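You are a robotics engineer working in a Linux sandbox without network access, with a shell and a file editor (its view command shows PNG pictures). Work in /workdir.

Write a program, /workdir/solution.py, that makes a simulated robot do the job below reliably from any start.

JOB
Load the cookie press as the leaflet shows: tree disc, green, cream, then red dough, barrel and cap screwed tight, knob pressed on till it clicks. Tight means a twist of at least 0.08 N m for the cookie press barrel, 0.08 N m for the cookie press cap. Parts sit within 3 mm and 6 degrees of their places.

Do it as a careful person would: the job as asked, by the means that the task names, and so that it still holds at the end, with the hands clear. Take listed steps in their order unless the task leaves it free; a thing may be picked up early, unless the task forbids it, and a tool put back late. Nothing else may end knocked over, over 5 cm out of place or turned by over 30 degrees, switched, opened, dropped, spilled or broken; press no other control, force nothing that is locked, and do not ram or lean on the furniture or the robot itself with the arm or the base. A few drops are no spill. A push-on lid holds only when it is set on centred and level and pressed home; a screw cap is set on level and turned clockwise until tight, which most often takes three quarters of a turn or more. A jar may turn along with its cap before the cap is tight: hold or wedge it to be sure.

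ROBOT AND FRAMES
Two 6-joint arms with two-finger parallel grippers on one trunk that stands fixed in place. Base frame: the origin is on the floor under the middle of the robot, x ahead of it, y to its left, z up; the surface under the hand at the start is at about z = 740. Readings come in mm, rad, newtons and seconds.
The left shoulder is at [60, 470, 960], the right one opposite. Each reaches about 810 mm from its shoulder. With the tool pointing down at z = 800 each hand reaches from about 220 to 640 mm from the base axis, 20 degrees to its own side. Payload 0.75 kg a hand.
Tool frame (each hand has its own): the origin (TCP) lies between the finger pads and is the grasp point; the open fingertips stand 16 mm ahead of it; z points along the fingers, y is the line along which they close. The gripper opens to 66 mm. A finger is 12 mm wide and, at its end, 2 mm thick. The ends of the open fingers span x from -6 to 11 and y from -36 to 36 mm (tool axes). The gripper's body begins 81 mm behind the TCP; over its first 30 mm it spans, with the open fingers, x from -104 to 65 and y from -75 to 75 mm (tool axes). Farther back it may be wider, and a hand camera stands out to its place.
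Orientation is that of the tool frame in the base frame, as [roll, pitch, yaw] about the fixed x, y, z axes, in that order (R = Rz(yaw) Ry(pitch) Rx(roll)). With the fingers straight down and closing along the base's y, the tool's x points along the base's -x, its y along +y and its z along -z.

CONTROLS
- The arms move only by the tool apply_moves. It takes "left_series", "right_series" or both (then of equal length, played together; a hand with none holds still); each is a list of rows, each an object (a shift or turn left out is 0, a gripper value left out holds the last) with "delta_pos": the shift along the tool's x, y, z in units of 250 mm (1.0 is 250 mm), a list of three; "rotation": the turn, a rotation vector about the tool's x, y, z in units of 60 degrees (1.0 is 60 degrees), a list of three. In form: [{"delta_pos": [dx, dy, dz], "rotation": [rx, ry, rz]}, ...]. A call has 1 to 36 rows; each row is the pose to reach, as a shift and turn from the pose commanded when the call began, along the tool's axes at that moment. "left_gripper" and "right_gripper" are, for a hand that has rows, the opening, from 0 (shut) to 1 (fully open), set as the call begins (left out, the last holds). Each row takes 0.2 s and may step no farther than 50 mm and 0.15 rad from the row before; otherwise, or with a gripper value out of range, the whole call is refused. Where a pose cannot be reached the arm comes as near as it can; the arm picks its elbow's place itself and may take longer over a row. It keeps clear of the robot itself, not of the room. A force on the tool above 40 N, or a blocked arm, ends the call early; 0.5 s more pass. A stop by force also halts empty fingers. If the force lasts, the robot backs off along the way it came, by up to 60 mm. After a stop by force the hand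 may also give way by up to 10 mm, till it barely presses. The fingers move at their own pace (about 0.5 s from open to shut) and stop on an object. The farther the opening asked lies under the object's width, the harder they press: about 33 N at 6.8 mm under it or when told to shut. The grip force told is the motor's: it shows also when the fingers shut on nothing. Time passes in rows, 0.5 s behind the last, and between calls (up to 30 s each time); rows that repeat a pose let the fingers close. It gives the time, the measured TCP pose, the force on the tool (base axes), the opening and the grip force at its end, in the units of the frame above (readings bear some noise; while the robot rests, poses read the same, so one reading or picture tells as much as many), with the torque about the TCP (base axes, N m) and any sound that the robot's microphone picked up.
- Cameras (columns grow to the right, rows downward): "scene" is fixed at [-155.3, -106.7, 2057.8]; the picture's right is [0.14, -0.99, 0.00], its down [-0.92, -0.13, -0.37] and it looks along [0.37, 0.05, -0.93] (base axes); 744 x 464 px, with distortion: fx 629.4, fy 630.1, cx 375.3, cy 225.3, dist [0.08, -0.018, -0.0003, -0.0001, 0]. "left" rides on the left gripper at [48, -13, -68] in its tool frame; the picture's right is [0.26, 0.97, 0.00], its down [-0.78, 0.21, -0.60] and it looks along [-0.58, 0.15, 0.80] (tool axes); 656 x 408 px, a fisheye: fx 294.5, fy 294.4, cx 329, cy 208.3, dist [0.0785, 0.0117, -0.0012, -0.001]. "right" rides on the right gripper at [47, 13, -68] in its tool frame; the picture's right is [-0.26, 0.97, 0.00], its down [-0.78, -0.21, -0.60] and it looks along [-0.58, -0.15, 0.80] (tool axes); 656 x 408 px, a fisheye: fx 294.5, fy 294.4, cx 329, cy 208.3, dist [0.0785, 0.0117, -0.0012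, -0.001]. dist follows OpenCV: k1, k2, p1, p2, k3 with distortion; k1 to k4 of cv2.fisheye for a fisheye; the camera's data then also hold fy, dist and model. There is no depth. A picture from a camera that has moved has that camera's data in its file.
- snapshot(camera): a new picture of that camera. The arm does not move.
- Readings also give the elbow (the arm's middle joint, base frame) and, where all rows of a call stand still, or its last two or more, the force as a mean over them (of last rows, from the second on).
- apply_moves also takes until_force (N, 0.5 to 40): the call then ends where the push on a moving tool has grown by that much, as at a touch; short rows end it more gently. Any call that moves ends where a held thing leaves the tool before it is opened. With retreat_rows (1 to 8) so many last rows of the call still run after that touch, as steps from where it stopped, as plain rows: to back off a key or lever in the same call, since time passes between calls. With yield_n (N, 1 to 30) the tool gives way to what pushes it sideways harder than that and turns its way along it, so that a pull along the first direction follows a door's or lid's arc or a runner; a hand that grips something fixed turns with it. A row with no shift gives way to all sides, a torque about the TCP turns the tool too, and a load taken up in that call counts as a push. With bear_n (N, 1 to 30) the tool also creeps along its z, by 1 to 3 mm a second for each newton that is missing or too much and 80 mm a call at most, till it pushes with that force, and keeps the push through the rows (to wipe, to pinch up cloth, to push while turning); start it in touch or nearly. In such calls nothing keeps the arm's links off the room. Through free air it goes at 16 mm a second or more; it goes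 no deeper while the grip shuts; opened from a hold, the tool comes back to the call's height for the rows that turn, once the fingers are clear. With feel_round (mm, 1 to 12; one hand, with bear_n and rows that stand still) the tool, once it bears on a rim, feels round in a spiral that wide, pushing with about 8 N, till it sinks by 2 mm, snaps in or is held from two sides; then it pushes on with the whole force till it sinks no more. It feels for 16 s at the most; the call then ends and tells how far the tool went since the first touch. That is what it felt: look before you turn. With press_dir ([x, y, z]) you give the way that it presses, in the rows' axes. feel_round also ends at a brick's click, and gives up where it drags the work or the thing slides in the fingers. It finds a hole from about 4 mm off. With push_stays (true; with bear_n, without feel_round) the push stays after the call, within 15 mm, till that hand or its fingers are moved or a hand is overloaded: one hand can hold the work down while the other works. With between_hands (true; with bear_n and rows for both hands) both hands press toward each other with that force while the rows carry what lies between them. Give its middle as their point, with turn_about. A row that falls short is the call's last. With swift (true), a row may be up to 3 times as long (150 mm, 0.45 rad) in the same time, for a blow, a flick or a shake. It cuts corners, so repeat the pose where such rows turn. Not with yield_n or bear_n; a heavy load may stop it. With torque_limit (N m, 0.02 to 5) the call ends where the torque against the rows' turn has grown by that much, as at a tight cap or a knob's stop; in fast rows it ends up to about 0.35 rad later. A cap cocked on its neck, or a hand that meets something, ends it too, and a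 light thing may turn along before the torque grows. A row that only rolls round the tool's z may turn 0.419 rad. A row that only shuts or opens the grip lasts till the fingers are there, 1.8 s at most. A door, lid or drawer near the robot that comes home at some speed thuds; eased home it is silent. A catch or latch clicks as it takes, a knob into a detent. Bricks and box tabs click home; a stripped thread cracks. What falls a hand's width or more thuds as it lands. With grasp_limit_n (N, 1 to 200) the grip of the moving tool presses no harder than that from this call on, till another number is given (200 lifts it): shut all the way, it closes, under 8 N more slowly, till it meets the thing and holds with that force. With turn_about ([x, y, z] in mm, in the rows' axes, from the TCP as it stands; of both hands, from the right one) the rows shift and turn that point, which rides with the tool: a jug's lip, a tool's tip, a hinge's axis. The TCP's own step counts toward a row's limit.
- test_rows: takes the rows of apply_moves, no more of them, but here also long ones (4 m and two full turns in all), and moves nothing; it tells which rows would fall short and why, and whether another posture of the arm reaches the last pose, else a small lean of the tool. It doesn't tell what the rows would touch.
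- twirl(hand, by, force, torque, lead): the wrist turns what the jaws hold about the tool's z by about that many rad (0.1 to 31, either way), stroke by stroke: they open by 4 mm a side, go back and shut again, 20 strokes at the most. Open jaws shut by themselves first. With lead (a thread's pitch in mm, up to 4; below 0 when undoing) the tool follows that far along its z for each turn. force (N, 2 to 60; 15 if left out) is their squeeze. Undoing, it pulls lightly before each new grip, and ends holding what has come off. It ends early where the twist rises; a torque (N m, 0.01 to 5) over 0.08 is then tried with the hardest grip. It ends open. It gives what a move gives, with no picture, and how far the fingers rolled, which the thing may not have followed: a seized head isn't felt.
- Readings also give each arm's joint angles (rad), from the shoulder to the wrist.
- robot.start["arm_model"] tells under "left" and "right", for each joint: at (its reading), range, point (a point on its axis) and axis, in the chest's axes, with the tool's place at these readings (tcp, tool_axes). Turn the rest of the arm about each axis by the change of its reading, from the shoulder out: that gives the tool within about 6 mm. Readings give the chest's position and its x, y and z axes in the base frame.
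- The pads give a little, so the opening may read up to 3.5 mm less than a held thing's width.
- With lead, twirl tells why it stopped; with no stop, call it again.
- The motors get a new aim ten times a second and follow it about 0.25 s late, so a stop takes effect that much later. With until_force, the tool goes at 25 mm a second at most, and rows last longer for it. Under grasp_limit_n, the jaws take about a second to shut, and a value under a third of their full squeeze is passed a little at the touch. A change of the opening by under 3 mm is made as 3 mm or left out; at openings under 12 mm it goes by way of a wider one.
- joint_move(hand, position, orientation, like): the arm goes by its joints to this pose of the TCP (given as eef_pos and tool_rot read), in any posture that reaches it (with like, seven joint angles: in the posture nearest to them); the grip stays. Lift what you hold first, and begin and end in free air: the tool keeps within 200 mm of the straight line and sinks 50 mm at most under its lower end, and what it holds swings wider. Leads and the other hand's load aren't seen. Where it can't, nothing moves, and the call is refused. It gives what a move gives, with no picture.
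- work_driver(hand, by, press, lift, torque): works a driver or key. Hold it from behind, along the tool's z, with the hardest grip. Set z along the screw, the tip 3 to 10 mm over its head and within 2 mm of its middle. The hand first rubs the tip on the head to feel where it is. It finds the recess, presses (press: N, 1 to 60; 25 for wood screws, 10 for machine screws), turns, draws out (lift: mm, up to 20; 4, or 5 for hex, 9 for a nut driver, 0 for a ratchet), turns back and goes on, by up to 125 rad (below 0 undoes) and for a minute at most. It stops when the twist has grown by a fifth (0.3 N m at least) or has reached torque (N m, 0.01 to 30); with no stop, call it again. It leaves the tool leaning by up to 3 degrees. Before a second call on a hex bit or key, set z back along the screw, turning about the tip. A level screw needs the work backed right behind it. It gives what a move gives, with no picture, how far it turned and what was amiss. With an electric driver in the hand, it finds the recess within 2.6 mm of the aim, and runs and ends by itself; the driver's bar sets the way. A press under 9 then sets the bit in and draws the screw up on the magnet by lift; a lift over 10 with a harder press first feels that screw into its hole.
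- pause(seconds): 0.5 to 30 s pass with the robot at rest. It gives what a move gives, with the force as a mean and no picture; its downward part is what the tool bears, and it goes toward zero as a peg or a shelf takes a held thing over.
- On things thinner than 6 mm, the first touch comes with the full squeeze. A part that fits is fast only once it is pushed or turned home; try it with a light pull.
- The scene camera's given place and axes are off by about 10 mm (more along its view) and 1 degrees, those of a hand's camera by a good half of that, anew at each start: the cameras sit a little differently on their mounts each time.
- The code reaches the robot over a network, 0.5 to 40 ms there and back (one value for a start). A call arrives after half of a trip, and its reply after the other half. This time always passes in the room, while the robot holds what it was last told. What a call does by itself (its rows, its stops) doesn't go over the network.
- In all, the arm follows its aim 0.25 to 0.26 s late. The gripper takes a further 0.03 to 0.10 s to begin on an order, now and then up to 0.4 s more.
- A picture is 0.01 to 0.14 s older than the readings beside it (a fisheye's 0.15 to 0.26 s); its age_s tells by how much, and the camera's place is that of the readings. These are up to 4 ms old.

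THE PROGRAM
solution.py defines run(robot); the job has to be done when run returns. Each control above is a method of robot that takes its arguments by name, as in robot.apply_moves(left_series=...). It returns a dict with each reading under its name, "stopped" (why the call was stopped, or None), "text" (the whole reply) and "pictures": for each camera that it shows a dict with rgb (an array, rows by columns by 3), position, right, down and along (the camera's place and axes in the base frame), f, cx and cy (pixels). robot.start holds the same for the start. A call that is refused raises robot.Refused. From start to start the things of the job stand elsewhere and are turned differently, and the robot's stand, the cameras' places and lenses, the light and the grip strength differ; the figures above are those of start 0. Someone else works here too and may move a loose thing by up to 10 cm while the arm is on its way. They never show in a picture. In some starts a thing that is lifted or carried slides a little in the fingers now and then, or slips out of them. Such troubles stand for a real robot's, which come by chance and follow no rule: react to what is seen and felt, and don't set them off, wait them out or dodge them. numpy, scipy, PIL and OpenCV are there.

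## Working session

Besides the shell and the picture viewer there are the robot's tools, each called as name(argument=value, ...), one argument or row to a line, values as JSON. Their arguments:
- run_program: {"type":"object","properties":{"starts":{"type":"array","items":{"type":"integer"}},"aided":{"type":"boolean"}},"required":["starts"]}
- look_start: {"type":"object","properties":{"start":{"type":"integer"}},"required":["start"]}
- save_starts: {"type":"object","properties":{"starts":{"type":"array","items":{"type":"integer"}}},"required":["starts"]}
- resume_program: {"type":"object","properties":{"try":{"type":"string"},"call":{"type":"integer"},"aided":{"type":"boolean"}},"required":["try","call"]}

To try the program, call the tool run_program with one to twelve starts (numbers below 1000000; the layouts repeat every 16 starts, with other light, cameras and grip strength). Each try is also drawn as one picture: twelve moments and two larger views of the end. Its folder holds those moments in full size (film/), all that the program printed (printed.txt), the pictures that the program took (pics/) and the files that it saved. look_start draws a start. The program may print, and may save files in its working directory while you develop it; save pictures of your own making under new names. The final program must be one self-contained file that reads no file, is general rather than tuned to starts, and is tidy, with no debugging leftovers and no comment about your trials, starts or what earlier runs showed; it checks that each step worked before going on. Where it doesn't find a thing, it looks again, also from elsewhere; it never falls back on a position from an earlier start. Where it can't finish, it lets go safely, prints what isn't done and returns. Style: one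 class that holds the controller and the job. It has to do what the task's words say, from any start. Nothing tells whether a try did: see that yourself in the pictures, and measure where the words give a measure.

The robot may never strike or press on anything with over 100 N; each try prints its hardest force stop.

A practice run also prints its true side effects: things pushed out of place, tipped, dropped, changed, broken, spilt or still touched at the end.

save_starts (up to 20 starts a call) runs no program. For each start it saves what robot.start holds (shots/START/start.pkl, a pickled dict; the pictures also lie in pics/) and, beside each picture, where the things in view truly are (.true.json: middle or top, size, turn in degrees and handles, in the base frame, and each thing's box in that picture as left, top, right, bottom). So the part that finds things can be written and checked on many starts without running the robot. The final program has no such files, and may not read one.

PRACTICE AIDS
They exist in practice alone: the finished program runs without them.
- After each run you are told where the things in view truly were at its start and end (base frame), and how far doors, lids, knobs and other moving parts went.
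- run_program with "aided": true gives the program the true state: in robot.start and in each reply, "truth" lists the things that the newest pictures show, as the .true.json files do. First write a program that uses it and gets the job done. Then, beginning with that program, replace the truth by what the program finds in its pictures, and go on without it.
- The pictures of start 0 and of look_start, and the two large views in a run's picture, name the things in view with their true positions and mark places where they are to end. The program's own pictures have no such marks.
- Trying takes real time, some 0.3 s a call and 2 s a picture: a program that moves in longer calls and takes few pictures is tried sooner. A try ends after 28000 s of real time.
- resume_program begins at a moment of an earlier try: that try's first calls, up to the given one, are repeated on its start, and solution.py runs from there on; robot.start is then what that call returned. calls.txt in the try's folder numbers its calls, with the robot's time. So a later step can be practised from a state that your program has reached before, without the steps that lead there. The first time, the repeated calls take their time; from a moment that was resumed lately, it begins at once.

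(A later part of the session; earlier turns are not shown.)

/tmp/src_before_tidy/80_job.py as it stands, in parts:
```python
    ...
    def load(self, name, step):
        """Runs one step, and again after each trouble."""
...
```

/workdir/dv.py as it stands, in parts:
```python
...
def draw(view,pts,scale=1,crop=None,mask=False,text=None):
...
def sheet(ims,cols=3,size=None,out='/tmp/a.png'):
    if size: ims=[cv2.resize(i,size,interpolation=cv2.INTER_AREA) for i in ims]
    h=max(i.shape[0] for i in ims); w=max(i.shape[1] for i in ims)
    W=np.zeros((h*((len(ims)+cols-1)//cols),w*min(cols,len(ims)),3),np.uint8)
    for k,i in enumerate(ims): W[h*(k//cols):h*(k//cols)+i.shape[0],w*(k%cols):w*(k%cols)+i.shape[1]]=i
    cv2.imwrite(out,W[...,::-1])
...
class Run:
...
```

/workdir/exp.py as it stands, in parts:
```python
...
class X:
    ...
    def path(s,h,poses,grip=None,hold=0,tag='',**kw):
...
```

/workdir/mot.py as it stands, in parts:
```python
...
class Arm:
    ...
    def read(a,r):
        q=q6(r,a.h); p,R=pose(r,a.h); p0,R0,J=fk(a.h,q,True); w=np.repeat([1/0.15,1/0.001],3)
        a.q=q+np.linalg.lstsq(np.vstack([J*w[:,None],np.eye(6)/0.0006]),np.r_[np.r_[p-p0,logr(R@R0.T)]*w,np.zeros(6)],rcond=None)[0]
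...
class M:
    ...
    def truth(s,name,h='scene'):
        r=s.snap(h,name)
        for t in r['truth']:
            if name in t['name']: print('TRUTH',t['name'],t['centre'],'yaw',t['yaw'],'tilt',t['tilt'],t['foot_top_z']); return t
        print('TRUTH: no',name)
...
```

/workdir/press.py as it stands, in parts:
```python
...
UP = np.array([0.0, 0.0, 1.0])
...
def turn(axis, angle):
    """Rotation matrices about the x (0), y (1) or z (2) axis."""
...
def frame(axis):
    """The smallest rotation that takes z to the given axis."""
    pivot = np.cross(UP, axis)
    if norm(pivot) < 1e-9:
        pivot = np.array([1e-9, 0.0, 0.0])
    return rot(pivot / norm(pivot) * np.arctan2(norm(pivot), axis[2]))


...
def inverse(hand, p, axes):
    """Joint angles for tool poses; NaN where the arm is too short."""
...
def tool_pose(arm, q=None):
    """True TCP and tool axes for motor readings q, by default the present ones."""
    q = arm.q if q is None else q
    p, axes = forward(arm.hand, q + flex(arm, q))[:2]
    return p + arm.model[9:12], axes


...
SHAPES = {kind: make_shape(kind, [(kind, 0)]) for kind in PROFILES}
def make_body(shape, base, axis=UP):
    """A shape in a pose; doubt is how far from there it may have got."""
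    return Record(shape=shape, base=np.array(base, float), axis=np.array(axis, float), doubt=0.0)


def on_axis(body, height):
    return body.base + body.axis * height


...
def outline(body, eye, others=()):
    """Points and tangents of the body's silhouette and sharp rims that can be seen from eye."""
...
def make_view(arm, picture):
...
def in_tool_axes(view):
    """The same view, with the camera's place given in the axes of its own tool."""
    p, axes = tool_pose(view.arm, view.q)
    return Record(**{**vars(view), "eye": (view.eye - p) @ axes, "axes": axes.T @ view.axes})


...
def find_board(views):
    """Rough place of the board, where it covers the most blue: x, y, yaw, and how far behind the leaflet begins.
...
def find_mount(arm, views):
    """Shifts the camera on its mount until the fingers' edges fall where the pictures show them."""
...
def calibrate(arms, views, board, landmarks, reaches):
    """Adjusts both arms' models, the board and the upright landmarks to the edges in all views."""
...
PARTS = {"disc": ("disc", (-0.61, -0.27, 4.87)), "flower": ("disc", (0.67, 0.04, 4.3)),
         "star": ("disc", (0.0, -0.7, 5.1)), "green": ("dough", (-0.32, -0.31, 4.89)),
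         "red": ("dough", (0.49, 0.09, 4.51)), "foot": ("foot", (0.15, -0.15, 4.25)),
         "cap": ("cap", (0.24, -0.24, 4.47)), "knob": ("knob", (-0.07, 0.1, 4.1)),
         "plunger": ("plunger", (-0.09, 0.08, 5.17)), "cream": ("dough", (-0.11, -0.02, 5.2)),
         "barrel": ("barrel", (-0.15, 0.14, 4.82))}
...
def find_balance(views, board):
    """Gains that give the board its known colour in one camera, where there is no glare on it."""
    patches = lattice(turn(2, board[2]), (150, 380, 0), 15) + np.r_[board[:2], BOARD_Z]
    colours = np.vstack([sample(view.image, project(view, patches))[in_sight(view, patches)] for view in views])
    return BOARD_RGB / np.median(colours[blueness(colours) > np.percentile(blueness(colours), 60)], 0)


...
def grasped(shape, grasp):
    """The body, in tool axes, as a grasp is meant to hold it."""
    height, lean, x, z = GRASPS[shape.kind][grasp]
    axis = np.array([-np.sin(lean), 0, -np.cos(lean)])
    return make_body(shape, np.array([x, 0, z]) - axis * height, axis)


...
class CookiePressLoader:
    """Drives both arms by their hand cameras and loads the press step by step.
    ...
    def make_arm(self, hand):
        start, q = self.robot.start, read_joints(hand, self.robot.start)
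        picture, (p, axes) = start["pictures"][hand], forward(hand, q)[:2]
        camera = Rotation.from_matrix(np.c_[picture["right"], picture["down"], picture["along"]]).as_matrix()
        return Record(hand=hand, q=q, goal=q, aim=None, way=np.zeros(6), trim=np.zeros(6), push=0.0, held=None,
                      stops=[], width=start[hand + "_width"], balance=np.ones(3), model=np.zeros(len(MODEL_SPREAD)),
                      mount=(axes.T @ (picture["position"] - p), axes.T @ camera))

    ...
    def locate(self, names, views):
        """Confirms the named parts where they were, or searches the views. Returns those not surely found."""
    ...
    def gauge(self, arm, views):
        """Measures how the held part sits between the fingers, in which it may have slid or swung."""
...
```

```bash
cd /workdir; cat src/20_shapes.py; cat rec.py; cat dv.py; sed -n 80,120p dev.py
```

```text
# ---------------------------------------------------------------- shapes

# Cross-sections as (radius, height, whether that corner shows as a line inside the silhouette).
PROFILES = {
    "foot": [(17.3, 0, 0), (34.2, 0, 0), (34.2, 3, 1), (27.4, 10, 0), (27.4, 28, 1), (23.9, 28, 1),
             (23.9, 10.8, 0), (17.3, 10.8, 0)],
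    "disc": [(0, 0, 0), (22.8, 0, 0), (22.8, 3, 0), (0, 3, 0)],
    "barrel": [(20, 0, 0), (22.7, 0, 1), (22.7, 125, 1), (20, 125, 0)],
    "dough": [(0, 0, 0), (16.9, 0, 0), (18.4, 1.5, 0), (18.4, 26.5, 0), (16.9, 28, 0), (0, 28, 0)],
    "plunger": [(0, 0, 0), (19.2, 0, 0), (19.2, 11.7, 1), (5.7, 11.7, 1), (5.7, 98, 0), (4.5, 100, 0),
                (0, 100, 0)],
    "cap": [(23.5, 0, 0), (27, 0, 0), (27, 17, 1), (11, 17, 1), (11, 26, 1), (6.35, 26, 1),
            (6.35, 15, 0), (23.5, 15, 0)],
    "knob": [(0, 0, 0), (14.4, 0, 0), (14.4, 12.5, 0), (17, 13, 0), (19.7, 17, 0), (19.7, 25, 0),
             (18.3, 28, 0), (15, 29, 0), (0, 29, 0)],
}
GRID = 6  # cells per mm of a shape's cross-section


def make_shape(kind, layers, loose=()):
    """Samples the rims and flanks of a stack of parts, given as (kind, height of its underside).

    Loose parts hide things and take up room, but their own edges are not looked for.
    """
    profiles = [np.array(PROFILES[part], float) + [0, z, 0] for part, z in (*layers, *loose)]
    reach, height = np.vstack(profiles)[:, :2].max(0)
    solid = np.zeros((int(height * GRID) + 13, int(reach * GRID) + 13), np.uint8)
    for (part, _), p in zip((*layers, *loose), profiles):
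        if part != "barrel":
            corners = np.c_[np.where(p[:, 0] == 0, -2, p[:, 0]), p[:, 1] + 1] * GRID
            cv2.fillPoly(solid, [np.round(corners).astype(np.int32)], 1)
    rims, flanks = [], []
    for (part, _), p in zip(layers, profiles):
        along = np.roll(p, -1, 0)[:, :2] - p[:, :2]
        normals = unit(np.c_[along[:, 1], -along[:, 0]])
        for i, (r, z, line) in enumerate(p):
            angles = np.linspace(0, 2 * np.pi, int(r * 3), endpoint=False)
            rims += [(r, z, a, *normals[i - 1], *normals[i], line, part == "barrel") for a in angles]
            count = int(norm(along[i]) / 2)
            if normals[i, 0] > 0.05 and count > 1:
                flanks += [(*(p[i, :2] + along[i] * t), *normals[i]) for t in (np.arange(count) + 0.5) / count]
    skin = np.vstack([np.linspace(p, np.roll(p, -1, 0), 25)[..., :2].reshape(-1, 2) for p in profiles])
    bounds = np.linspace(0, height, int(height / 32) + 2)
    balls = [((low + high) / 2, norm(skin[(skin[:, 1] >= low) & (skin[:, 1] <= high)] - [0, (low + high) / 2]).max())
             for low, high in zip(bounds, bounds[1:])]
    return Record(kind=kind, rims=np.array(rims), flanks=np.array(flanks).reshape(-1, 4), skin=skin, radius=reach,
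                  height=height, balls=np.array(balls), solid=cv2.erode(solid, np.ones((3, 3), np.uint8)) > 0)


SHAPES = {kind: make_shape(kind, [(kind, 0)]) for kind in PROFILES}


def make_body(shape, base, axis=UP):
    """A shape in a pose; doubt is how far from there it may have got."""
    return Record(shape=shape, base=np.array(base, float), axis=np.array(axis, float), doubt=0.0)


def on_axis(body, height):
    return body.base + body.axis * height


def middle(body):
    return on_axis(body, body.shape.height / 2)


def ring(body, height, size):
    """Points on a circle round the body's axis."""
    return on_axis(body, height) + turn(2, np.arange(16) * np.pi / 8)[:, :, 0] @ frame(body.axis).T * size


def flipped(body):
    return make_body(body.shape, on_axis(body, body.shape.height), -body.axis)


def placed(body, p, axes):
    """A body that is given in the axes of a frame, in the frame's own surroundings."""
    return make_body(body.shape, p + axes @ body.base, axes @ body.axis)


def in_hand(arm, q=None):
    """The body that an arm holds, in the base frame."""
    return placed(arm.held.body, *tool_pose(arm, q))


def seen_from(body, p, axes):
    return placed(body, -p @ axes, axes.T)


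def hides(body, points, eye):
    """Which of the points lie behind the body's opaque material, seen from eye."""
    shape, rays = body.shape, unit(eye - points)
    size = np.hypot(shape.radius, shape.height / 2)
    nearest = ((middle(body) - points) * rays).sum(1)
    near = norm(points + rays * np.maximum(nearest, 0)[:, None] - middle(body)) < size
    steps = np.maximum(nearest[near, None] + np.arange(-size, size, 1.0), 0.7)
    local = (points[near, None] + rays[near, None] * steps[..., None] - body.base) @ frame(body.axis)
    rows = np.clip(((local[..., 2] + 1) * GRID + 0.5).astype(int), 0, shape.solid.shape[0] - 1)
    columns = np.minimum((norm(local[..., :2]) * GRID + 0.5).astype(int), shape.solid.shape[1] - 1)
    near[near] = shape.solid[rows, columns].any(1)
    return near


def outline(body, eye, others=()):
    """Points and tangents of the body's silhouette and sharp rims that can be seen from eye."""
    axes = frame(body.axis)
    e = (eye - body.base) @ axes
    out, azimuth = max(norm(e[:2]), 1e-6), np.arctan2(e[1], e[0])
    r, z, a, r0, z0, r1, z1, line, clear = body.shape.rims.T
    before, after = (nr * (out * np.cos(a - azimuth) - r) + nz * (e[2] - z) > 0 for nr, nz in ((r0, z0), (r1, z1)))
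    keep = np.where(clear > 0, line > 0, (before != after) | (before & (line > 0)))
    r, z, a = r[keep], z[keep], a[keep]
    points, tangents = [np.c_[r * np.cos(a), r * np.sin(a), z]], [np.c_[-np.sin(a), np.cos(a), 0 * a]]
    r, z, nr, nz = body.shape.flanks.T
    c = (r - nz * (e[2] - z) / nr) / out
    r, z, nr, nz, c = (v[abs(c) < 1] for v in (r, z, nr, nz, c))
    for a in (azimuth + np.arccos(c), azimuth - np.arccos(c)):
        points.append(np.c_[r * np.cos(a), r * np.sin(a), z])
        tangents.append(np.c_[-nz * np.cos(a), -nz * np.sin(a), nr])
    points, tangents = np.vstack(points) @ axes.T + body.base, np.vstack(tangents) @ axes.T
    for screen in (body, *others):
        seen = ~hides(screen, points, eye)
        points, tangents = points[seen], tangents[seen]
    return points, tangents


def board_outline(board, eye):
    """Points of the board's silhouette, with tangents that have the board on their left."""
    axes, points, tangents = turn(2, board[2]), [], []
    for i, sign in itertools.product((0, 1), (-1, 1)):
        out = axes[:, i] * sign
        edge = np.r_[board[:2], 0] + out * BOARD_HALF[i]
        edge[2] = TABLE_Z if (eye - edge) @ out > 0 else BOARD_Z
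        spots = np.arange(12 - BOARD_HALF[1 - i], BOARD_HALF[1 - i] - 11, 6.0)
        points.append(edge + spots[:, None] * np.cross(UP, out))
        tangents.append(np.tile(np.cross(UP, out), (len(spots), 1)))
    return np.vstack(points), np.vstack(tangents)


# One finger in tool axes, y counted from its pad: three sharp edges, and two hulls that cover it.
FINGER_EDGES = [((18.5, 21.3, -31), (8.9, 2.03, 15.5), 0.2, 0.95, 16),
                ((8.9, 0.05, 15.5), (-0.74, 0, 15.3), 0.2, 0.8, 5),
                ((-0.74, 0, 15.3), (-17.45, 4.55, -31), 0.05, 0.9, 16)]
FINGER_WAIST = [(20, 23, -36), (20, 0, -36), (-19, 4.5, -36), (-19, 23, -36)]
FINGER_HULLS = [FINGER_WAIST + [(8.9, 2, 15.5), (8.9, 0, 15.5), (-0.8, 0, 15.5), (-0.8, 2, 15.5)],
                FINGER_WAIST + [(x, y, z) for x, z in ((28, -42), (28, -64), (-45, -64)) for y in (0, 32)]]


def finger_outline(width):
    """Points and tangents of both fingers' sharp edges, in tool axes."""
    points, tangents = [], []
    for (a, b, first, last, count), sign in itertools.product(FINGER_EDGES, (-1, 1)):
        a, b = ((np.array(v) + [0, width / 2, 0]) * [1, sign, 1] for v in (a, b))
        points.append(a + (b - a) * np.linspace(first, last, count)[:, None])
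        tangents.append(np.tile(unit(b - a), (count, 1)))
    return np.vstack(points), np.vstack(tangents)

import pickle,glob,cv2,numpy as np,os
class Recorder:
    def __init__(s,robot):
        s.robot=robot; s.start=robot.start; s.Refused=robot.Refused; s.calls=[]; s.truth={}
        s.first={k:v for k,v in robot.start.items()}; s.see(robot.start)
    def see(s,r):
        for t in r.get('truth') or []: s.truth[t['name']]=t
    def __getattr__(s,name):
        def f(**kw):
            try: r=getattr(s.robot,name)(**kw)
            except s.Refused as e: s.calls.append((name,kw,('Refused',str(e)))); raise
            s.see(r); c=dict(r); c['pictures']={h:{k:v for k,v in p.items() if k!='rgb'} for h,p in (r.get('pictures') or {}).items()}
            s.calls.append((name,kw,c)); return r
        return f
    def save(s): pickle.dump((s.first,s.calls),open('rec.pkl','wb'))
class Done(BaseException): pass
class Replay:
    class Refused(Exception): pass
    def __init__(s,d,upto=None):
        s.start,s.calls=pickle.load(open(d+'/rec.pkl','rb')); s.i=0; s.truth={}; s.see(s.start); s.upto=upto
        s.pic={}
        for h in ('left','right','scene'):
            I=[i for i,c in enumerate(s.calls) if isinstance(c[2],dict) and h in c[2]['pictures']]; F=sorted(glob.glob(f'{d}/pics/*_{h}.png'),key=lambda f:int(os.path.basename(f).split('_')[0]))
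            for i,f in zip(I[::-1],F[::-1]): s.pic[i,h]=f
    see=Recorder.see
    def reply(s,i):
        r=dict(s.calls[i][2]); r['pictures']={h:dict(p,rgb=cv2.imread(s.pic[i,h])[...,::-1].copy()) for h,p in r['pictures'].items()}; return r
    def __getattr__(s,name):
        def f(**kw):
            if s.i>=(s.upto or len(s.calls)) or s.calls[s.i][0]!=name: raise Done(s.i,name)
            s.i+=1
            if not isinstance(s.calls[s.i-1][2],dict): raise s.Refused()
            r=s.reply(s.i-1); s.see(r); return r
        return f
import sys; sys.path.insert(0,'/workdir')
from press import *; import press; from rec import *
import time
np.set_printoptions(precision=1,suppress=True,linewidth=220)
COL=[(0,255,0),(255,0,255),(255,255,0),(0,255,255),(255,0,0)]
def draw(view,pts,scale=1,crop=None,mask=False,text=None):
    im=cv2.resize(np.clip(view.image,0,255).astype(np.uint8),None,fx=scale,fy=scale,interpolation=cv2.INTER_CUBIC)
    if mask: cv2.drawContours(im,cv2.findContours(cv2.resize(view.free,None,fx=scale,fy=scale),cv2.RETR_LIST,cv2.CHAIN_APPROX_NONE)[0],-1,(255,128,0),1)
    for k,P in enumerate(pts):
        for u in project(view,P):
            if np.isfinite(u).all() and abs(u).max()<3000: cv2.circle(im,tuple(int(round(v)) for v in ((u+.5)*scale-.5)),1 if scale>2.5 else 0,COL[k%5],-1)
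    if crop is not None: im=cv2.getRectSubPix(im,(int(crop[2]*scale),int(crop[3]*scale)),(float(crop[0]*scale),float(crop[1]*scale)))
    if text: cv2.putText(im,text,(3,12),0,.4,(255,255,0))
    return im
def sheet(ims,cols=3,size=None,out='/tmp/a.png'):
    if size: ims=[cv2.resize(i,size,interpolation=cv2.INTER_AREA) for i in ims]
    h=max(i.shape[0] for i in ims); w=max(i.shape[1] for i in ims)
    W=np.zeros((h*((len(ims)+cols-1)//cols),w*min(cols,len(ims)),3),np.uint8)
    for k,i in enumerate(ims): W[h*(k//cols):h*(k//cols)+i.shape[0],w*(k%cols):w*(k%cols)+i.shape[1]]=i
    cv2.imwrite(out,W[...,::-1])
NAMES={'foot':'press foot','disc':'tree disc','barrel':'barrel','green':'green dough','cream':'cream dough','red':'red dough','plunger':'plunger','cap':'press cap','knob':'knob','flower':'flower','star':'star disc','board':'board'}
def tr(truth,name):
    for k,t in truth.items():
        if NAMES[name] in k: return t
SURV=['runs/036_start2']+sorted(glob.glob('/workdir/runs/037_start*'))
KIND=dict(foot='foot',disc='disc',flower='disc',star='disc',green='dough',cream='dough',red='dough',plunger='plunger',cap='cap',knob='knob',barrel='barrel')
def truebody(truth,n):
    t=tr(truth,n); sh=SHAPES[KIND[n]]; c=np.array(t['centre'],float)
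    if n=='barrel' and t['tilt']>60: a=heading(np.radians(t['yaw']-90)); c[2]=772.7; return make_body(sh,c-a*62.5,a)
    return make_body(sh,np.r_[c[:2],760 if KIND[n]=='disc' else 750]) if t['tilt']<5 else None
def surveyed(d):
    r=Replay(d); m=CookiePressLoader(r); V=m.survey(); calibrate(m.arms,V,m.board,[],[60,40,25,15,8,4,3]); [setattr(a,'balance',find_balance([v for v in V if v.arm is a],m.board)) for a in m.arms]; return r,m,V
def tomodel(m,truth):
    b=tr(truth,'board'); R=turn(2,m.board[2]-np.radians(b['yaw']+90)); c=np.r_[b['centre'][:2],0]
    return lambda p: R@(np.array(p,float)-c)+np.r_[m.board[:2],0]
import json
def layout(k):
    T={}
    for kk in (k,k+16,k+32):
      for f in glob.glob(f'shots/{kk}/pics/*.true.json')+glob.glob(f'shots/{kk}/*.true.json'):
        j=json.load(open(f)); j=j['things'] if isinstance(j,dict) else j
        for t in j: T[t['name']]=t
    return T
def anybody(T,n):
    t=tr(T,n); sh=SHAPES[KIND[n]]; b=truebody(T,n)
    if b: return b
    a=heading(np.radians(t['yaw']-90))*np.sin(np.radians(t['tilt']))+UP*np.cos(np.radians(t['tilt']))
    return make_body(sh,np.array(t['centre'])+.5-a*sh.height/2,a)
class Run:
    def __init__(s,d):
        s.d=d; s.D=pickle.load(open(d+'/dev.pkl','rb')); s.r=Replay(d); s.arms={a.hand:a for a in s.D['arms']}; s.fits=s.D['fits']; s.board=s.D['board']
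    def view(s,n):
        v=s.D['views'][n]; a=s.arms[v['hand']]; a.q=v['q']; a.width=v['width']
        w=make_view(a,s.r.reply(v['call'])['pictures'][v['hand']]); w.n=n; w.truth=v['truth']; return w
    def of(s,n,who=''): return [f for f in s.fits if n in f['views'] and who in f['who']]
        if m.parts or m.pedestals: 
            if m.pedestals: m.fits.append(dict(who=sys._getframe(1).f_code.co_name+'/'+sys._getframe(2).f_code.co_name,body=copy.copy(body),views=[v.n for v in views],spread=spread,axes=axes,others=[copy.copy(o) for o in others],reaches=reaches,result=make_body(b.shape,b.base,b.axis),match=b.match))
        return b
    press.fit_body=fit
    try: m.run(); print(m.reply['time_s'],'real %.0f'%(time.time()-m.t0)); m.say('DONE')
    except Exception as e: m.say(traceback.format_exc()); print('EXC',repr(e)[:200],m.fitted)
    finally: r.save(); m.save()
```

save_starts(
  starts=[156],
)

```text
shots/156: start.pkl, pics/000_scene.true.json, pics/000_right.true.json, pics/000_left.true.json
```

```bash
cd /workdir; sed -n 1,162p src/10_kin.py; ls runs/054_start156/pics | grep png | tr '\n' ' ' | sed 's/.png//g; s/_left/L/g; s/_right/R/g'
```

```text
"""Loads the cookie press: disc, barrel, three doughs, plunger, cap and knob.

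Lengths are in mm, angles in rad and forces in N. Every part is a solid of revolution, and its
pose is the middle of its underside together with the direction of its axis.
"""
import itertools
from types import SimpleNamespace as Record

import cv2
import numpy as np
from scipy.spatial.transform import Rotation

UP = np.array([0.0, 0.0, 1.0])
TABLE_Z, BOARD_Z = 740.0, 750.0
BOARD_HALF = np.array([165.0, 400.0])
LEAFLET_BEHIND = 190.0  # the least distance from the board's middle to the foot of the leaning leaflet

# ---------------------------------------------------------------- kinematics

SIDE = {"left": -1.0, "right": 1.0}
SHOULDER = {hand: np.array([60.0, -470.0 * side, 960.0]) for hand, side in SIDE.items()}
UPPER_ARM, FOREARM, HAND = np.array([59.55, 0.0, 300.0]), 300.0, 199.8
JOINT_LOW = np.array([-2.4, -1.6, 0.45, -1.45, -1.5, -2.75])
JOINT_HIGH = np.array([2.4, 1.1, 2.85, 1.45, 2.05, 2.75])
FRICTION = np.array([2.0, 10.5, 8.0, 3.0, 4.5, 4.0]) * 1e-3  # how far each joint trails its aim
STIFFNESS = np.array([43.0, 265.0, 227.0, 10.4, 37.1, 10.4])  # N m per rad


def norm(v):
    return np.linalg.norm(v, axis=-1)


def unit(v):
    return v / (norm(v)[..., None] + 1e-12)


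def rot(vector):
    return Rotation.from_rotvec(vector).as_matrix()


def unrot(matrix):
    return Rotation.from_matrix(matrix).as_rotvec()


def turn(axis, angle):
    """Rotation matrices about the x (0), y (1) or z (2) axis."""
    i, j = (axis + 1) % 3, (axis + 2) % 3
    m = np.zeros(np.shape(angle) + (3, 3))
    m[..., axis, axis] = 1
    m[..., i, i] = m[..., j, j] = np.cos(angle)
    m[..., j, i] = np.sin(angle)
    m[..., i, j] = -m[..., j, i]
    return m


def frame(axis):
    """The smallest rotation that takes z to the given axis."""
    pivot = np.cross(UP, axis)
    if norm(pivot) < 1e-9:
        pivot = np.array([1e-9, 0.0, 0.0])
    return rot(pivot / norm(pivot) * np.arctan2(norm(pivot), axis[2]))


def heading(azimuth):
    return np.array([np.cos(azimuth), np.sin(azimuth), 0.0])


def bearing(hand, point):
    """Azimuth of a point as seen from that hand's shoulder."""
    d = point[:2] - SHOULDER[hand][:2]
    return np.arctan2(d[1], d[0])


def pointing(azimuth, tilt=0.0, roll=0.0):
    """Tool axes with the fingers down, leaning by tilt toward the azimuth, then rolled."""
    return turn(2, azimuth) @ turn(1, np.pi - tilt) @ turn(2, roll)


def forward(hand, q):
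    """TCP, tool axes, elbow and wrist for joint angles q, one set or many."""
    s = SIDE[hand]
    upper = turn(2, s * q[..., 0]) @ turn(1, q[..., 1])
    fore = upper @ turn(1, q[..., 2])
    axes = fore @ turn(2, s * q[..., 3]) @ turn(1, q[..., 4]) @ turn(2, s * q[..., 5])
    elbow = SHOULDER[hand] + upper @ UPPER_ARM
    wrist = elbow + fore[..., 2] * FOREARM
    return wrist + axes[..., 2] * HAND, axes, elbow, wrist


def jacobian(hand, q):
    """Shift (rows 0 to 2) and turn (rows 3 to 5) of the tool for each joint."""
    p, axes = forward(hand, q + np.vstack([np.zeros(6), np.eye(6) * 1e-6]))[:2]
    return np.hstack([p[1:] - p[0], unrot(axes[1:] @ axes[0].T)]).T * 1e6


def inverse(hand, p, axes):
    """Joint angles for tool poses; NaN where the arm is too short."""
    s = SIDE[hand]
    w = p - axes[..., 2] * HAND - SHOULDER[hand]
    upper, slant = norm(UPPER_ARM), np.arctan2(UPPER_ARM[0], UPPER_ARM[2])
    c = (norm(w) ** 2 - upper ** 2 - FOREARM ** 2) / (2 * upper * FOREARM)
    bend = np.arccos(np.where(abs(c) < 1, c, np.nan))
    swing = np.arctan2(w[..., 1], w[..., 0])
    lift = (np.arctan2(norm(w[..., :2]), w[..., 2])
            - np.arctan2(FOREARM * np.sin(bend), upper + FOREARM * np.cos(bend)))
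    m = np.swapaxes(turn(2, swing) @ turn(1, lift + bend), -1, -2) @ axes
    k = np.where(m[..., 0, 2] < 0, -1.0, 1.0)
    return np.stack([s * swing, lift - slant, bend + slant,
                     s * np.arctan2(k * m[..., 1, 2], k * m[..., 0, 2]),
                     k * np.arccos(np.clip(m[..., 2, 2], -1, 1)),
                     s * np.arctan2(k * m[..., 2, 1], -k * m[..., 2, 0])], -1)


def within_limits(q):
    return ((q > JOINT_LOW) & (q < JOINT_HIGH)).all(-1)


def radius(hand, point):
    return norm(point[..., :2] - SHOULDER[hand][:2])


def flex(arm, q):
    """True joint angles less the motors' readings: fixed offsets and sag under the arm's weight."""
    p, axes, _, wrist = forward(arm.hand, q)
    r = radius(arm.hand, p)
    error = np.zeros(q.shape) + arm.model[:6]
    error[..., 1] += arm.model[6] * r / 400
    error[..., 2] += arm.model[7] * (np.sin(q[..., 1] + q[..., 2]) + 0.4 * norm(axes[..., :2, 2]))
    error[..., 4] += arm.model[8] * (radius(arm.hand, wrist) - r) / 200
    return error


def tool_pose(arm, q=None):
    """True TCP and tool axes for motor readings q, by default the present ones."""
    q = arm.q if q is None else q
    p, axes = forward(arm.hand, q + flex(arm, q))[:2]
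    return p + arm.model[9:12], axes


def solve(arm, p, axes):
    """Motor readings at which the tool truly has this pose."""
    q = inverse(arm.hand, p - arm.model[9:12], axes)
    return q - flex(arm, q - flex(arm, q))


def read_joints(hand, reply):
    """Joint readings, sharpened by the reading of the tool's pose."""
    q = np.delete(np.array(reply[hand + "_joint angles"], float), 2)
    p, axes = forward(hand, q)[:2]
    told = Rotation.from_euler("xyz", reply[hand + "_tool_rot"]).as_matrix()
    weight = np.repeat([1 / 0.15, 1 / 0.001], 3)
    miss = np.r_[reply[hand + "_eef_pos"] - p, unrot(told @ axes.T)] * weight
    rows = np.vstack([jacobian(hand, q) * weight[:, None], np.eye(6) / 0.0006])
    return q + np.linalg.lstsq(rows, np.r_[miss, np.zeros(6)], rcond=None)[0]


def trail(arm, q):
    """Where the joints come to rest less their aim, for the arm's way of travel and push."""
    droop = np.array([0, -4 + 17 * radius(arm.hand, forward(arm.hand, q)[0]) / 400, 7, 0, 0, 0]) * 1e-3
    load = jacobian(arm.hand, q)[2] * arm.push / 1000 / STIFFNESS if arm.push else 0
    return droop - arm.way * FRICTION + arm.trim + load

000L 000R 000_scene 010L 012L 015L 019R 021R 024R 028L 030L 033L 037L 040L 042L 044L 047L 050L 054R 056R 059R 063R 066R 068R 070R 073R 077R 082L 084L 086L 088L 091L 099L 101L 116L 118L 120L 123L 125L 134L 143L 145L 152L 155L 186L 188L 192L 200L 202L 205L 207L 209L 218L 228L 230L 238L 247L 249L 257L 259L 285L 287L 289L 292L 296L 298L 300L 302L 305L 309R 311R 313R 316R 320R 322R 324R 326R 329R 333L 335L 337L 340L 343L 345L 348L 351L 353L 356R 358R 362R 365R 367R 369R 372R 376R 379L 381L 383L 386L 390L 392L 394L 396L 398L 401R 403R 405R 407R 410R 412R 414R 417R 420L 422L 426L 429L 431L 433L 435L 438L 441R 443R 446R 449R 452R 454R 456R 459R 463R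 466L 468L 470L 473L 476L 478L 480L 483L 486L 489R 491R 493R 496R 499R 501R 504R 506R 509R 512L 514L 516L 519L 523L 525L 527L 530L 532L 535R 537R 540R 543R 546R 548R 551R 554R 
```

```bash
cd /workdir; cat > /tmp/pr.py <<'E'
import sys; sys.path.insert(0,'/workdir')
from dv import *
import pickle,json,glob
class Pics:
    """rebuilds the views of an unlogged run from its pictures"""
    def __init__(s,d,start):
        s.d=d
        class R: pass
        r=R(); r.start=pickle.load(open(f'shots/{start}/start.pkl','rb')); s.m=CookiePressLoader(r)
        s.files=[f for f in sorted(glob.glob(d+'/pics/*.png'),key=lambda f:int(os.path.basename(f).split('_')[0])) if '/000_' not in f]
        s.num=[int(os.path.basename(f).split('_')[0]) for f in s.files]
    def view(s,n,width):
        f=s.files[s.num.index(n)]; j=json.load(open(f[:-4]+'.json')); arm=s.m.left if 'left' in os.path.basename(f) else s.m.right
        C=Rotation.from_matrix(np.c_[j['right'],j['down'],j['along']]).as_matrix(); R=C@arm.mount[1].T
        arm.q=inverse(arm.hand,np.array(j['position'])-R@arm.mount[0],R); arm.width=width
        v=make_view(arm,dict(j,rgb=cv2.imread(f)[...,::-1].copy())); v.n=n; return v
    def survey(s,groups):
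        m=s.m; V=[]
        for gi,g in enumerate(groups):
            mine=[s.view(n,65.9 if i%3==0 else 14) for i,n in enumerate(g)]
            if gi<2: find_mount(mine[0].arm,mine)
            V+=mine
            if gi==1: m.board=find_board(V)
        calibrate(m.arms,V,m.board,[],(60,40,25,15,8,4,3))
        for a in m.arms: a.balance=find_balance([v for v in V if v.arm is a],m.board)
        m.locate(PARTS,V)
        L=[b for b in m.parts.values() if b.axis[2]>0.999 and b.match>0.5]
        for b in L: b.axis,b.base[2]=UP,np.round(b.base[2],-1)
        calibrate(m.arms,V,m.board,L,(4,3,2,2)); return V
E
cat > /tmp/t8.py <<'E'
import sys; sys.path.insert(0,'/tmp')
from pr import *
P=Pics('runs/054_start156',156); m=P.m
P.survey([[10,12,15],[19,21,24],[28,30,33,37,40,42,44,47,50],[54,56,59,63,66,68,70,73,77]])
for n,b in m.parts.items(): print(n,b.base,b.axis,round(b.match,2))
print(m.left.model)
pickle.dump(P,open('/tmp/P156.pkl','wb')) if 0 else None
pickle.dump((m.left.model,m.right.model,m.left.balance,m.right.balance,m.board,m.parts),open('/tmp/m156.pkl','wb'))
V=[P.view(n,44.8) for n in (257,259)]
a=m.left
ims=[]
for dz in (0,2,4,6):
  b=grasped(SHAPES['barrel'],0); b.base[2]+=dz
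  a.held=Record(name='barrel',body=b,grasp=0,dropped=False)
  m.gauge(a,V); print(dz,a.held.body.base,a.held.body.axis,a.held.body.match)
  if dz in (0,6):
    for v in V:
      t=in_tool_axes(v); ims.append(draw(t,[outline(a.held.body,t.eye)[0]],2.6,(320,140,240,280)))
sheet(ims,2)
E
./py /tmp/t8.py
```

```text
disc [279.8 192.9 760. ] [0. 0. 1.] 0.71
flower [279.8 107.6 760. ] [0. 0. 1.] 0.71
star [280.3 278.7 760. ] [0. 0. 1.] 0.8
green [ 370.9 -247.7  750. ] [0. 0. 1.] 0.76
red [ 334.8 -413.2  750. ] [0. 0. 1.] 0.8
foot [334.8 -20.  750. ] [0. 0. 1.] 0.67
cap [ 497.7 -392.4  750. ] [0. 0. 1.] 0.58
knob [378.6 272.1 750. ] [0. 0. 1.] 0.7
plunger [ 474.8 -125.7  750. ] [0. 0. 1.] 0.76
cream [ 215.6 -337.7  750. ] [0. 0. 1.] 0.72
barrel [537.2 -47.5 773.6] [-0.9  0.4  0. ] 0.56
[ 0.   0.  -0.  -0.   0.  -0.  -0.   0.  -0.   0.1  0.3  3.2  2.5  3.6 -5.3 -0.  -0.   0. ]
0 [  1.7   0.1 130.4] [ 0. -0. -1.] 0.5071909630598957
2 [  1.7   0.1 130.4] [ 0. -0. -1.] 0.5081741503474492
4 [  1.7   0.1 130.3] [ 0. -0. -1.] 0.50149856064971
6 [  1.6   0.1 130.4] [ 0. -0. -1.] 0.5008991455751337
```

View /tmp/a.png

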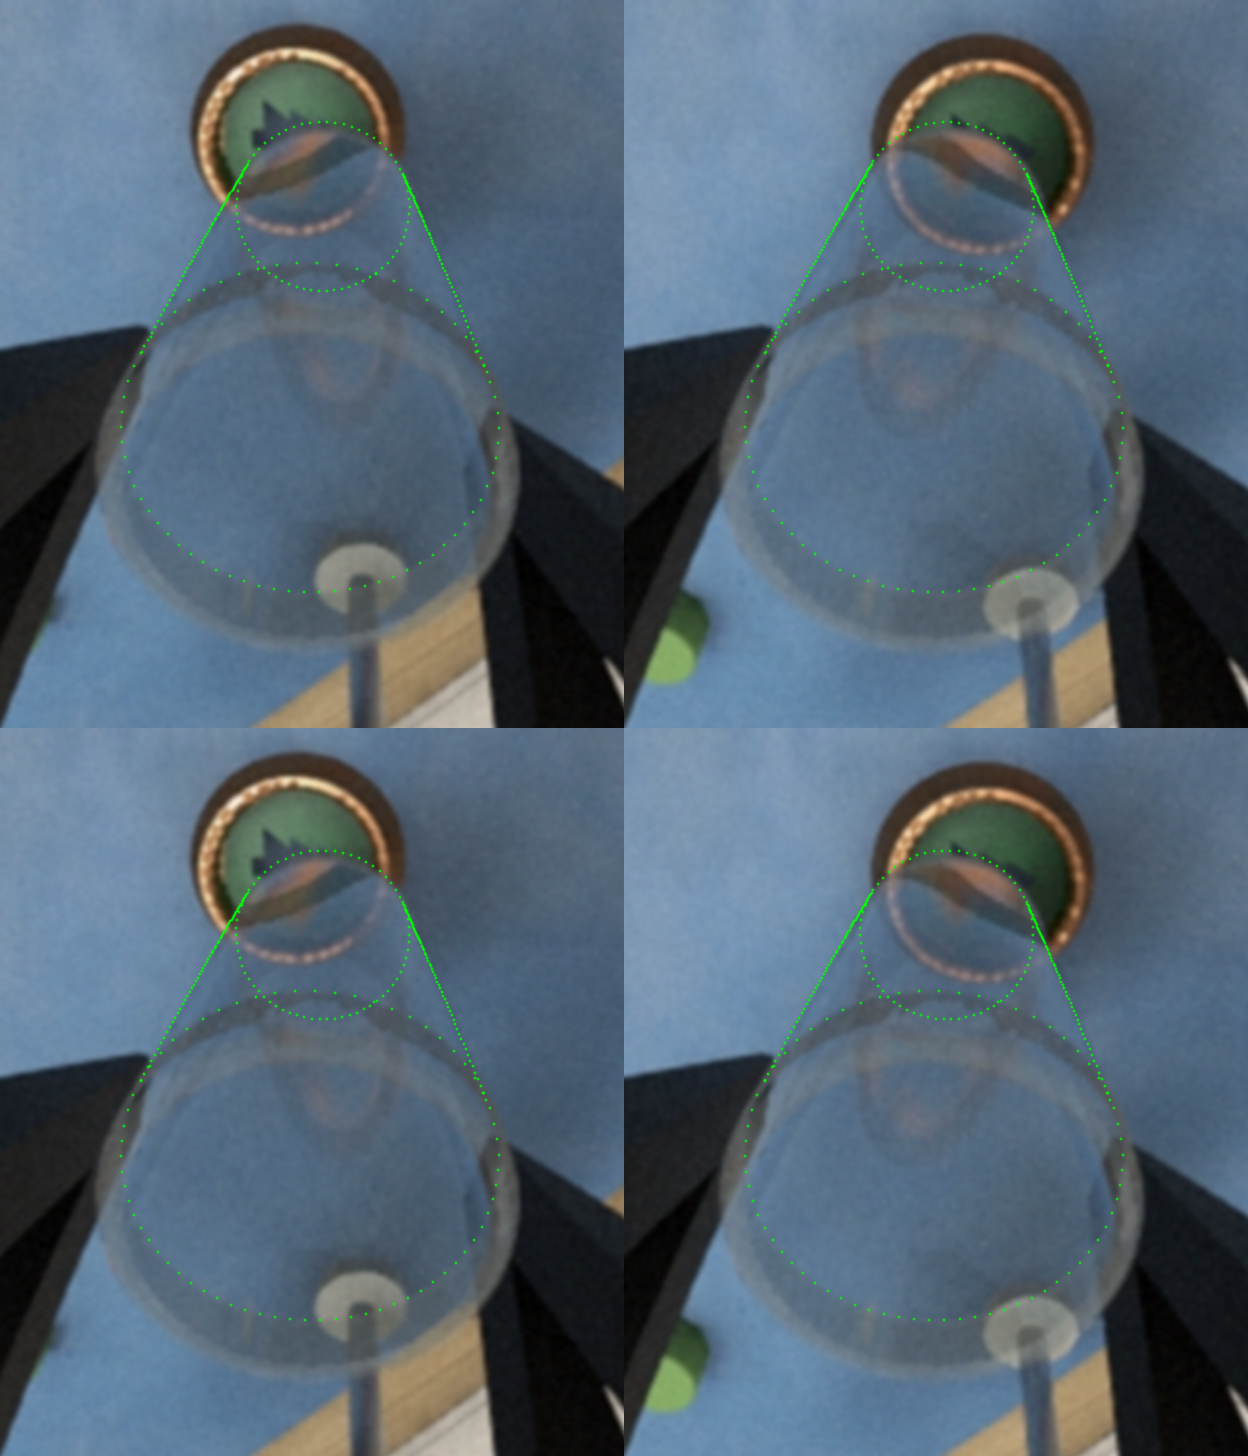

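```bash
cd /workdir; ls -d runs/*/dev.pkl | cut -d/ -f2 | cut -d_ -f1 | uniq -c | tr '\n' ' '; cat > /tmp/ds.py <<'E'
import sys; sys.path.insert(0,'/workdir')
from dv import *
import pickle,glob
out=[]
for d in sorted(glob.glob('runs/04[6-9]_*')+glob.glob('runs/05[0-3]_*')):
    try: R=Run(d)
    except Exception as e: print(d,repr(e)[:60]); continue
    tb=[t for k,t in R.r.truth.items() if 'board' in k][0]
    tom=lambda p: turn(2,R.board[2]-np.radians(tb['yaw']+90))@(np.array(p,float)-np.r_[tb['centre'][:2],0])+np.r_[R.board[:2],0]
    for f in R.fits:
        if f['who'].startswith('gauge') and f['body'].shape.kind=='barrel':
            try: V=[R.view(n) for n in f['views']]
            except Exception as e: print(d,repr(e)[:60]); continue
            t=V[-1].truth.get('barrel')
            if not t: continue
            p,A=tool_pose(V[-1].arm,V[-1].q)
            T=[in_tool_axes(v) for v in V]
            for v in T: v.arm=None; v.image=v.image.astype(np.float16)
            out.append(dict(d=d,views=T,true=A.T@(tom(t['centre'])-p),tilt=t['tilt'],up=A.T@UP,res=(f['result'].base,f['result'].axis),match=f['match']))
pickle.dump(out,open('/tmp/gb.pkl','wb')); print(len(out))
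for o in out:
    mid=o['res'][0]+o['res'][1]*62.5; e=mid-o['true']
    if abs(e[[0,2]]).max()>3.5: print(o['d'],[v.n for v in o['views']],'lean %.0f'%np.degrees(np.arctan2(-o['res'][1][0],-o['res'][1][2])),'true',o['true'],'err',e,'m%.2f'%o['match'])
E
./py /tmp/ds.py
```

```text
      2 038       8 040       4 041       8 044       8 045      12 046       2 048      12 049      12 050      12 051      12 052      12 053 runs/047_start90 FileNotFoundError(2, 'No such file or directory')
runs/047_start96 FileNotFoundError(2, 'No such file or directory')Traceback (most recent call last):
  File "/tmp/ds.py", line 8, in <module>
    tb=[t for k,t in R.r.truth.items() if 'board' in k][0]
       ~~~~~~~~~~~~~~~~~~~~~~~~~~~~~~~~~~~~~~~~~~~~~~~~^^^
IndexError: list index out of range
```

```bash
cd /workdir; python3 - <<'E'
s=open('/tmp/ds.py').read()
s=s.replace("    tb=[t for k,t in R.r.truth.items() if 'board' in k][0]\n","    for c in R.r.calls:\n        if isinstance(c[2],dict) and not any('board' in k for k in R.r.truth): R.r.see(c[2])\n    tb=[t for k,t in R.r.truth.items() if 'board' in k]\n    if not tb: continue\n    tb=tb[0]\n")
open('/tmp/ds.py','w').write(s)
E
./py /tmp/ds.py
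```

```text
runs/047_start90 FileNotFoundError(2, 'No such file or directory')
runs/047_start96 FileNotFoundError(2, 'No such file or directory')
298
runs/046_start80 [39] lean -44 true [-13.3   1.6  30.9] err [-1.9 -1.6 -5.5] m0.34
runs/046_start82 [38] lean -83 true [-0.2  0.7 13.7] err [ 4.4 -0.8 -3. ] m0.58
runs/046_start86 [77] lean -110 true [ 7.9  1.6 16.8] err [ 3.6 -1.8 -2.2] m0.62
runs/046_start90 [38] lean -71 true [-6.3 -3.7 18.5] err [-0.1  3.7 -3.8] m0.43
runs/046_start94 [39] lean 59 true [10.1 -0.1 19.3] err [6.1 0.2 0.2] m0.47
runs/046_start95 [36] lean 68 true [12.7 -1.1 18.7] err [7.2 0.9 3.3] m0.46
runs/048_start96 [50] lean 80 true [ 7.1 -2.9 14.3] err [0.2 2.9 4.2] m0.49
runs/049_start100 [38] lean 60 true [11.   0.3 19.8] err [ 4.7 -0.5 -1.4] m0.56
runs/049_start104 [62] lean -46 true [-10.4  -0.5  31.5] err [-4.9  0.4 -5.5] m0.53
runs/049_start105 [54] lean 54 true [21.1 -1.2 17.5] err [-5.2  0.9  4.7] m0.36
runs/050_start106 [45] lean 175 true [-2.8  3.2 65.2] err [-7.7 -2.7  2.1] m0.41
runs/050_start106 [54] lean -46 true [-18.9   0.   36.8] err [  9.   -0.1 -10.2] m0.31
runs/050_start109 [35] lean -60 true [-8.8 -0.3 20.9] err [-0.3  0.1 -3.5] m0.52
runs/050_start109 [51] lean 40 true [32.4 -1.9 33.9] err [-17.3   2.   -1.1] m0.36
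runs/050_start111 [39, 40] lean 0 true [-0.5  0.2 60.4] err [ 1.4 -0.3 10.5] m0.47
runs/050_start118 [97] lean 120 true [-10.7   2.6  22.2] err [-0.1 -2.8 -3.7] m0.57
runs/050_start119 [52] lean 59 true [44.2 -1.3 34.6] err [-30.6   1.4 -18.4] m0.37
runs/050_start119 [53] lean 56 true [34.3  1.1 33.6] err [-16.4  -1.1 -14.6] m0.33
runs/050_start119 [54] lean 56 true [30.5 -1.6 30.3] err [-11.4   1.4  -8.3] m0.26
runs/051_start120 [45] lean 179 true [-3.4  1.9 58.1] err [ 2.5 -2.  -3.9] m0.33
runs/051_start122 [38] lean -70 true [-6.9 -4.2 17.4] err [ 2.1  4.1 -4.3] m0.48
runs/051_start122 [57, 58] lean -15 true [-2.2  2.4 59.4] err [-12.7  -1.9   4.4] m0.31
runs/051_start122 [59] lean -1 true [-5.3 -0.9 59.7] err [ 4.5  1.1 -0.6] m0.60
runs/051_start126 [39] lean 60 true [ 9.9 -0.7 19.5] err [4.  0.6 0.6] m0.52
runs/051_start128 [46] lean 180 true [-1.3  1.2 73.7] err [  1.3  -0.9 -14.6] m0.51
runs/051_start128 [52] lean 134 true [-11.3  -1.2  29.3] err [-6.3  1.   3.5] m0.49
runs/051_start128 [55] lean 59 true [12.5  1.9 18.4] err [ 4.4 -1.9  0.5] m0.49
runs/052_start121 [46] lean -49 true [-12.2   0.7  25.8] err [ 4.  -0.7 -1.6] m0.53
runs/052_start121 [59] lean -110 true [ 7.5 -0.4 16. ] err [ 3.7  0.3 -0.5] m0.48
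runs/052_start135 [52] lean 68 true [ 9.6 -1.4 16.5] err [ 4.4  1.2 -1.1] m0.47
runs/052_start135 [55, 56] lean 10 true [-3.8 -1.3 56.4] err [9.3 1.6 8.6] m0.27
runs/052_start137 [51] lean -110 true [11.4 -1.4  8.5] err [ 4.2  1.5 -0.7] m0.53
runs/052_start138 [47] lean -43 true [-7.9 -2.8  7.5] err [-7.8  2.4  8.2] m0.34
runs/052_start138 [66, 67] lean -15 true [-0.2  2.9 57.4] err [-12.6  -2.5   4.7] m0.38
runs/052_start138 [68] lean -2 true [-3.6 -1.8 61.9] err [ 4.7  1.7 -0.5] m0.69
runs/052_start138 [93] lean 3 true [-0.8 -1.9 66.6] err [5.1 1.4 2.3] m0.48
runs/052_start142 [39] lean 63 true [11.5 -0.4 18.2] err [9.4 0.3 5.3] m0.43
runs/053_start144 [42, 43] lean 0 true [ 0.2 -1.  74. ] err [ 1.5  0.7 -7.6] m0.43
runs/053_start144 [90] lean -81 true [-1.4 -2.2 14.5] err [ 4.9  2.  -3.6] m0.56
runs/053_start144 [109] lean 59 true [10.5 -2.3 21.6] err [13.3  2.2  3.2] m0.53
runs/053_start146 [51] lean 52 true [13.8  0.7 26.8] err [ 3.7 -0.7 -2.2] m0.59
runs/053_start152 [45] lean 180 true [-5.5  1.5 63.7] err [ 3.3 -2.  -4.2] m0.37
runs/053_start152 [51] lean 129 true [-14.5  -0.1  23.2] err [-0.4  0.4 -3.6] m0.46
runs/053_start153 [38] lean -46 true [-13.7   0.2  18.2] err [ 4.2 -0.9  1.5] m0.48
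runs/053_start153 [51] lean -110 true [11.3 -0.7 11.6] err [4.9 0.6 0.1] m0.65
```

```bash
cd /workdir; cat > /tmp/t9.py <<'E'
import sys; sys.path.insert(0,'/workdir')
from dv import *
import pickle
D=pickle.load(open('/tmp/gb.pkl','rb')); ims=[]
sh=SHAPES['barrel']
def circ(b,z,r): return on_axis(b,z)+turn(2,np.arange(40)*np.pi/20)[:,:,0]@frame(b.axis).T*r
sel=[o for o in D if len(o['views'])==2]; print(len(sel))
for o in [sel[3],sel[20],sel[41]]+[o for o in sel if any(k in o['d'] for k in ('050_start111','052_start135','053_start144','051_start122','052_start138'))][:9]:
    v=o['views'][0]; v.image=v.image.astype(np.float32)
    b=make_body(sh,o['true']-o['up']*62.5,o['up'])
    ims.append(draw(v,[circ(b,125,22.7)[::2]],1.7,(325,150,235,250),text=o['d'][5:]+' %d'%v.n))
sheet(ims,4)
E
./py /tmp/t9.py
```

```text
111
```

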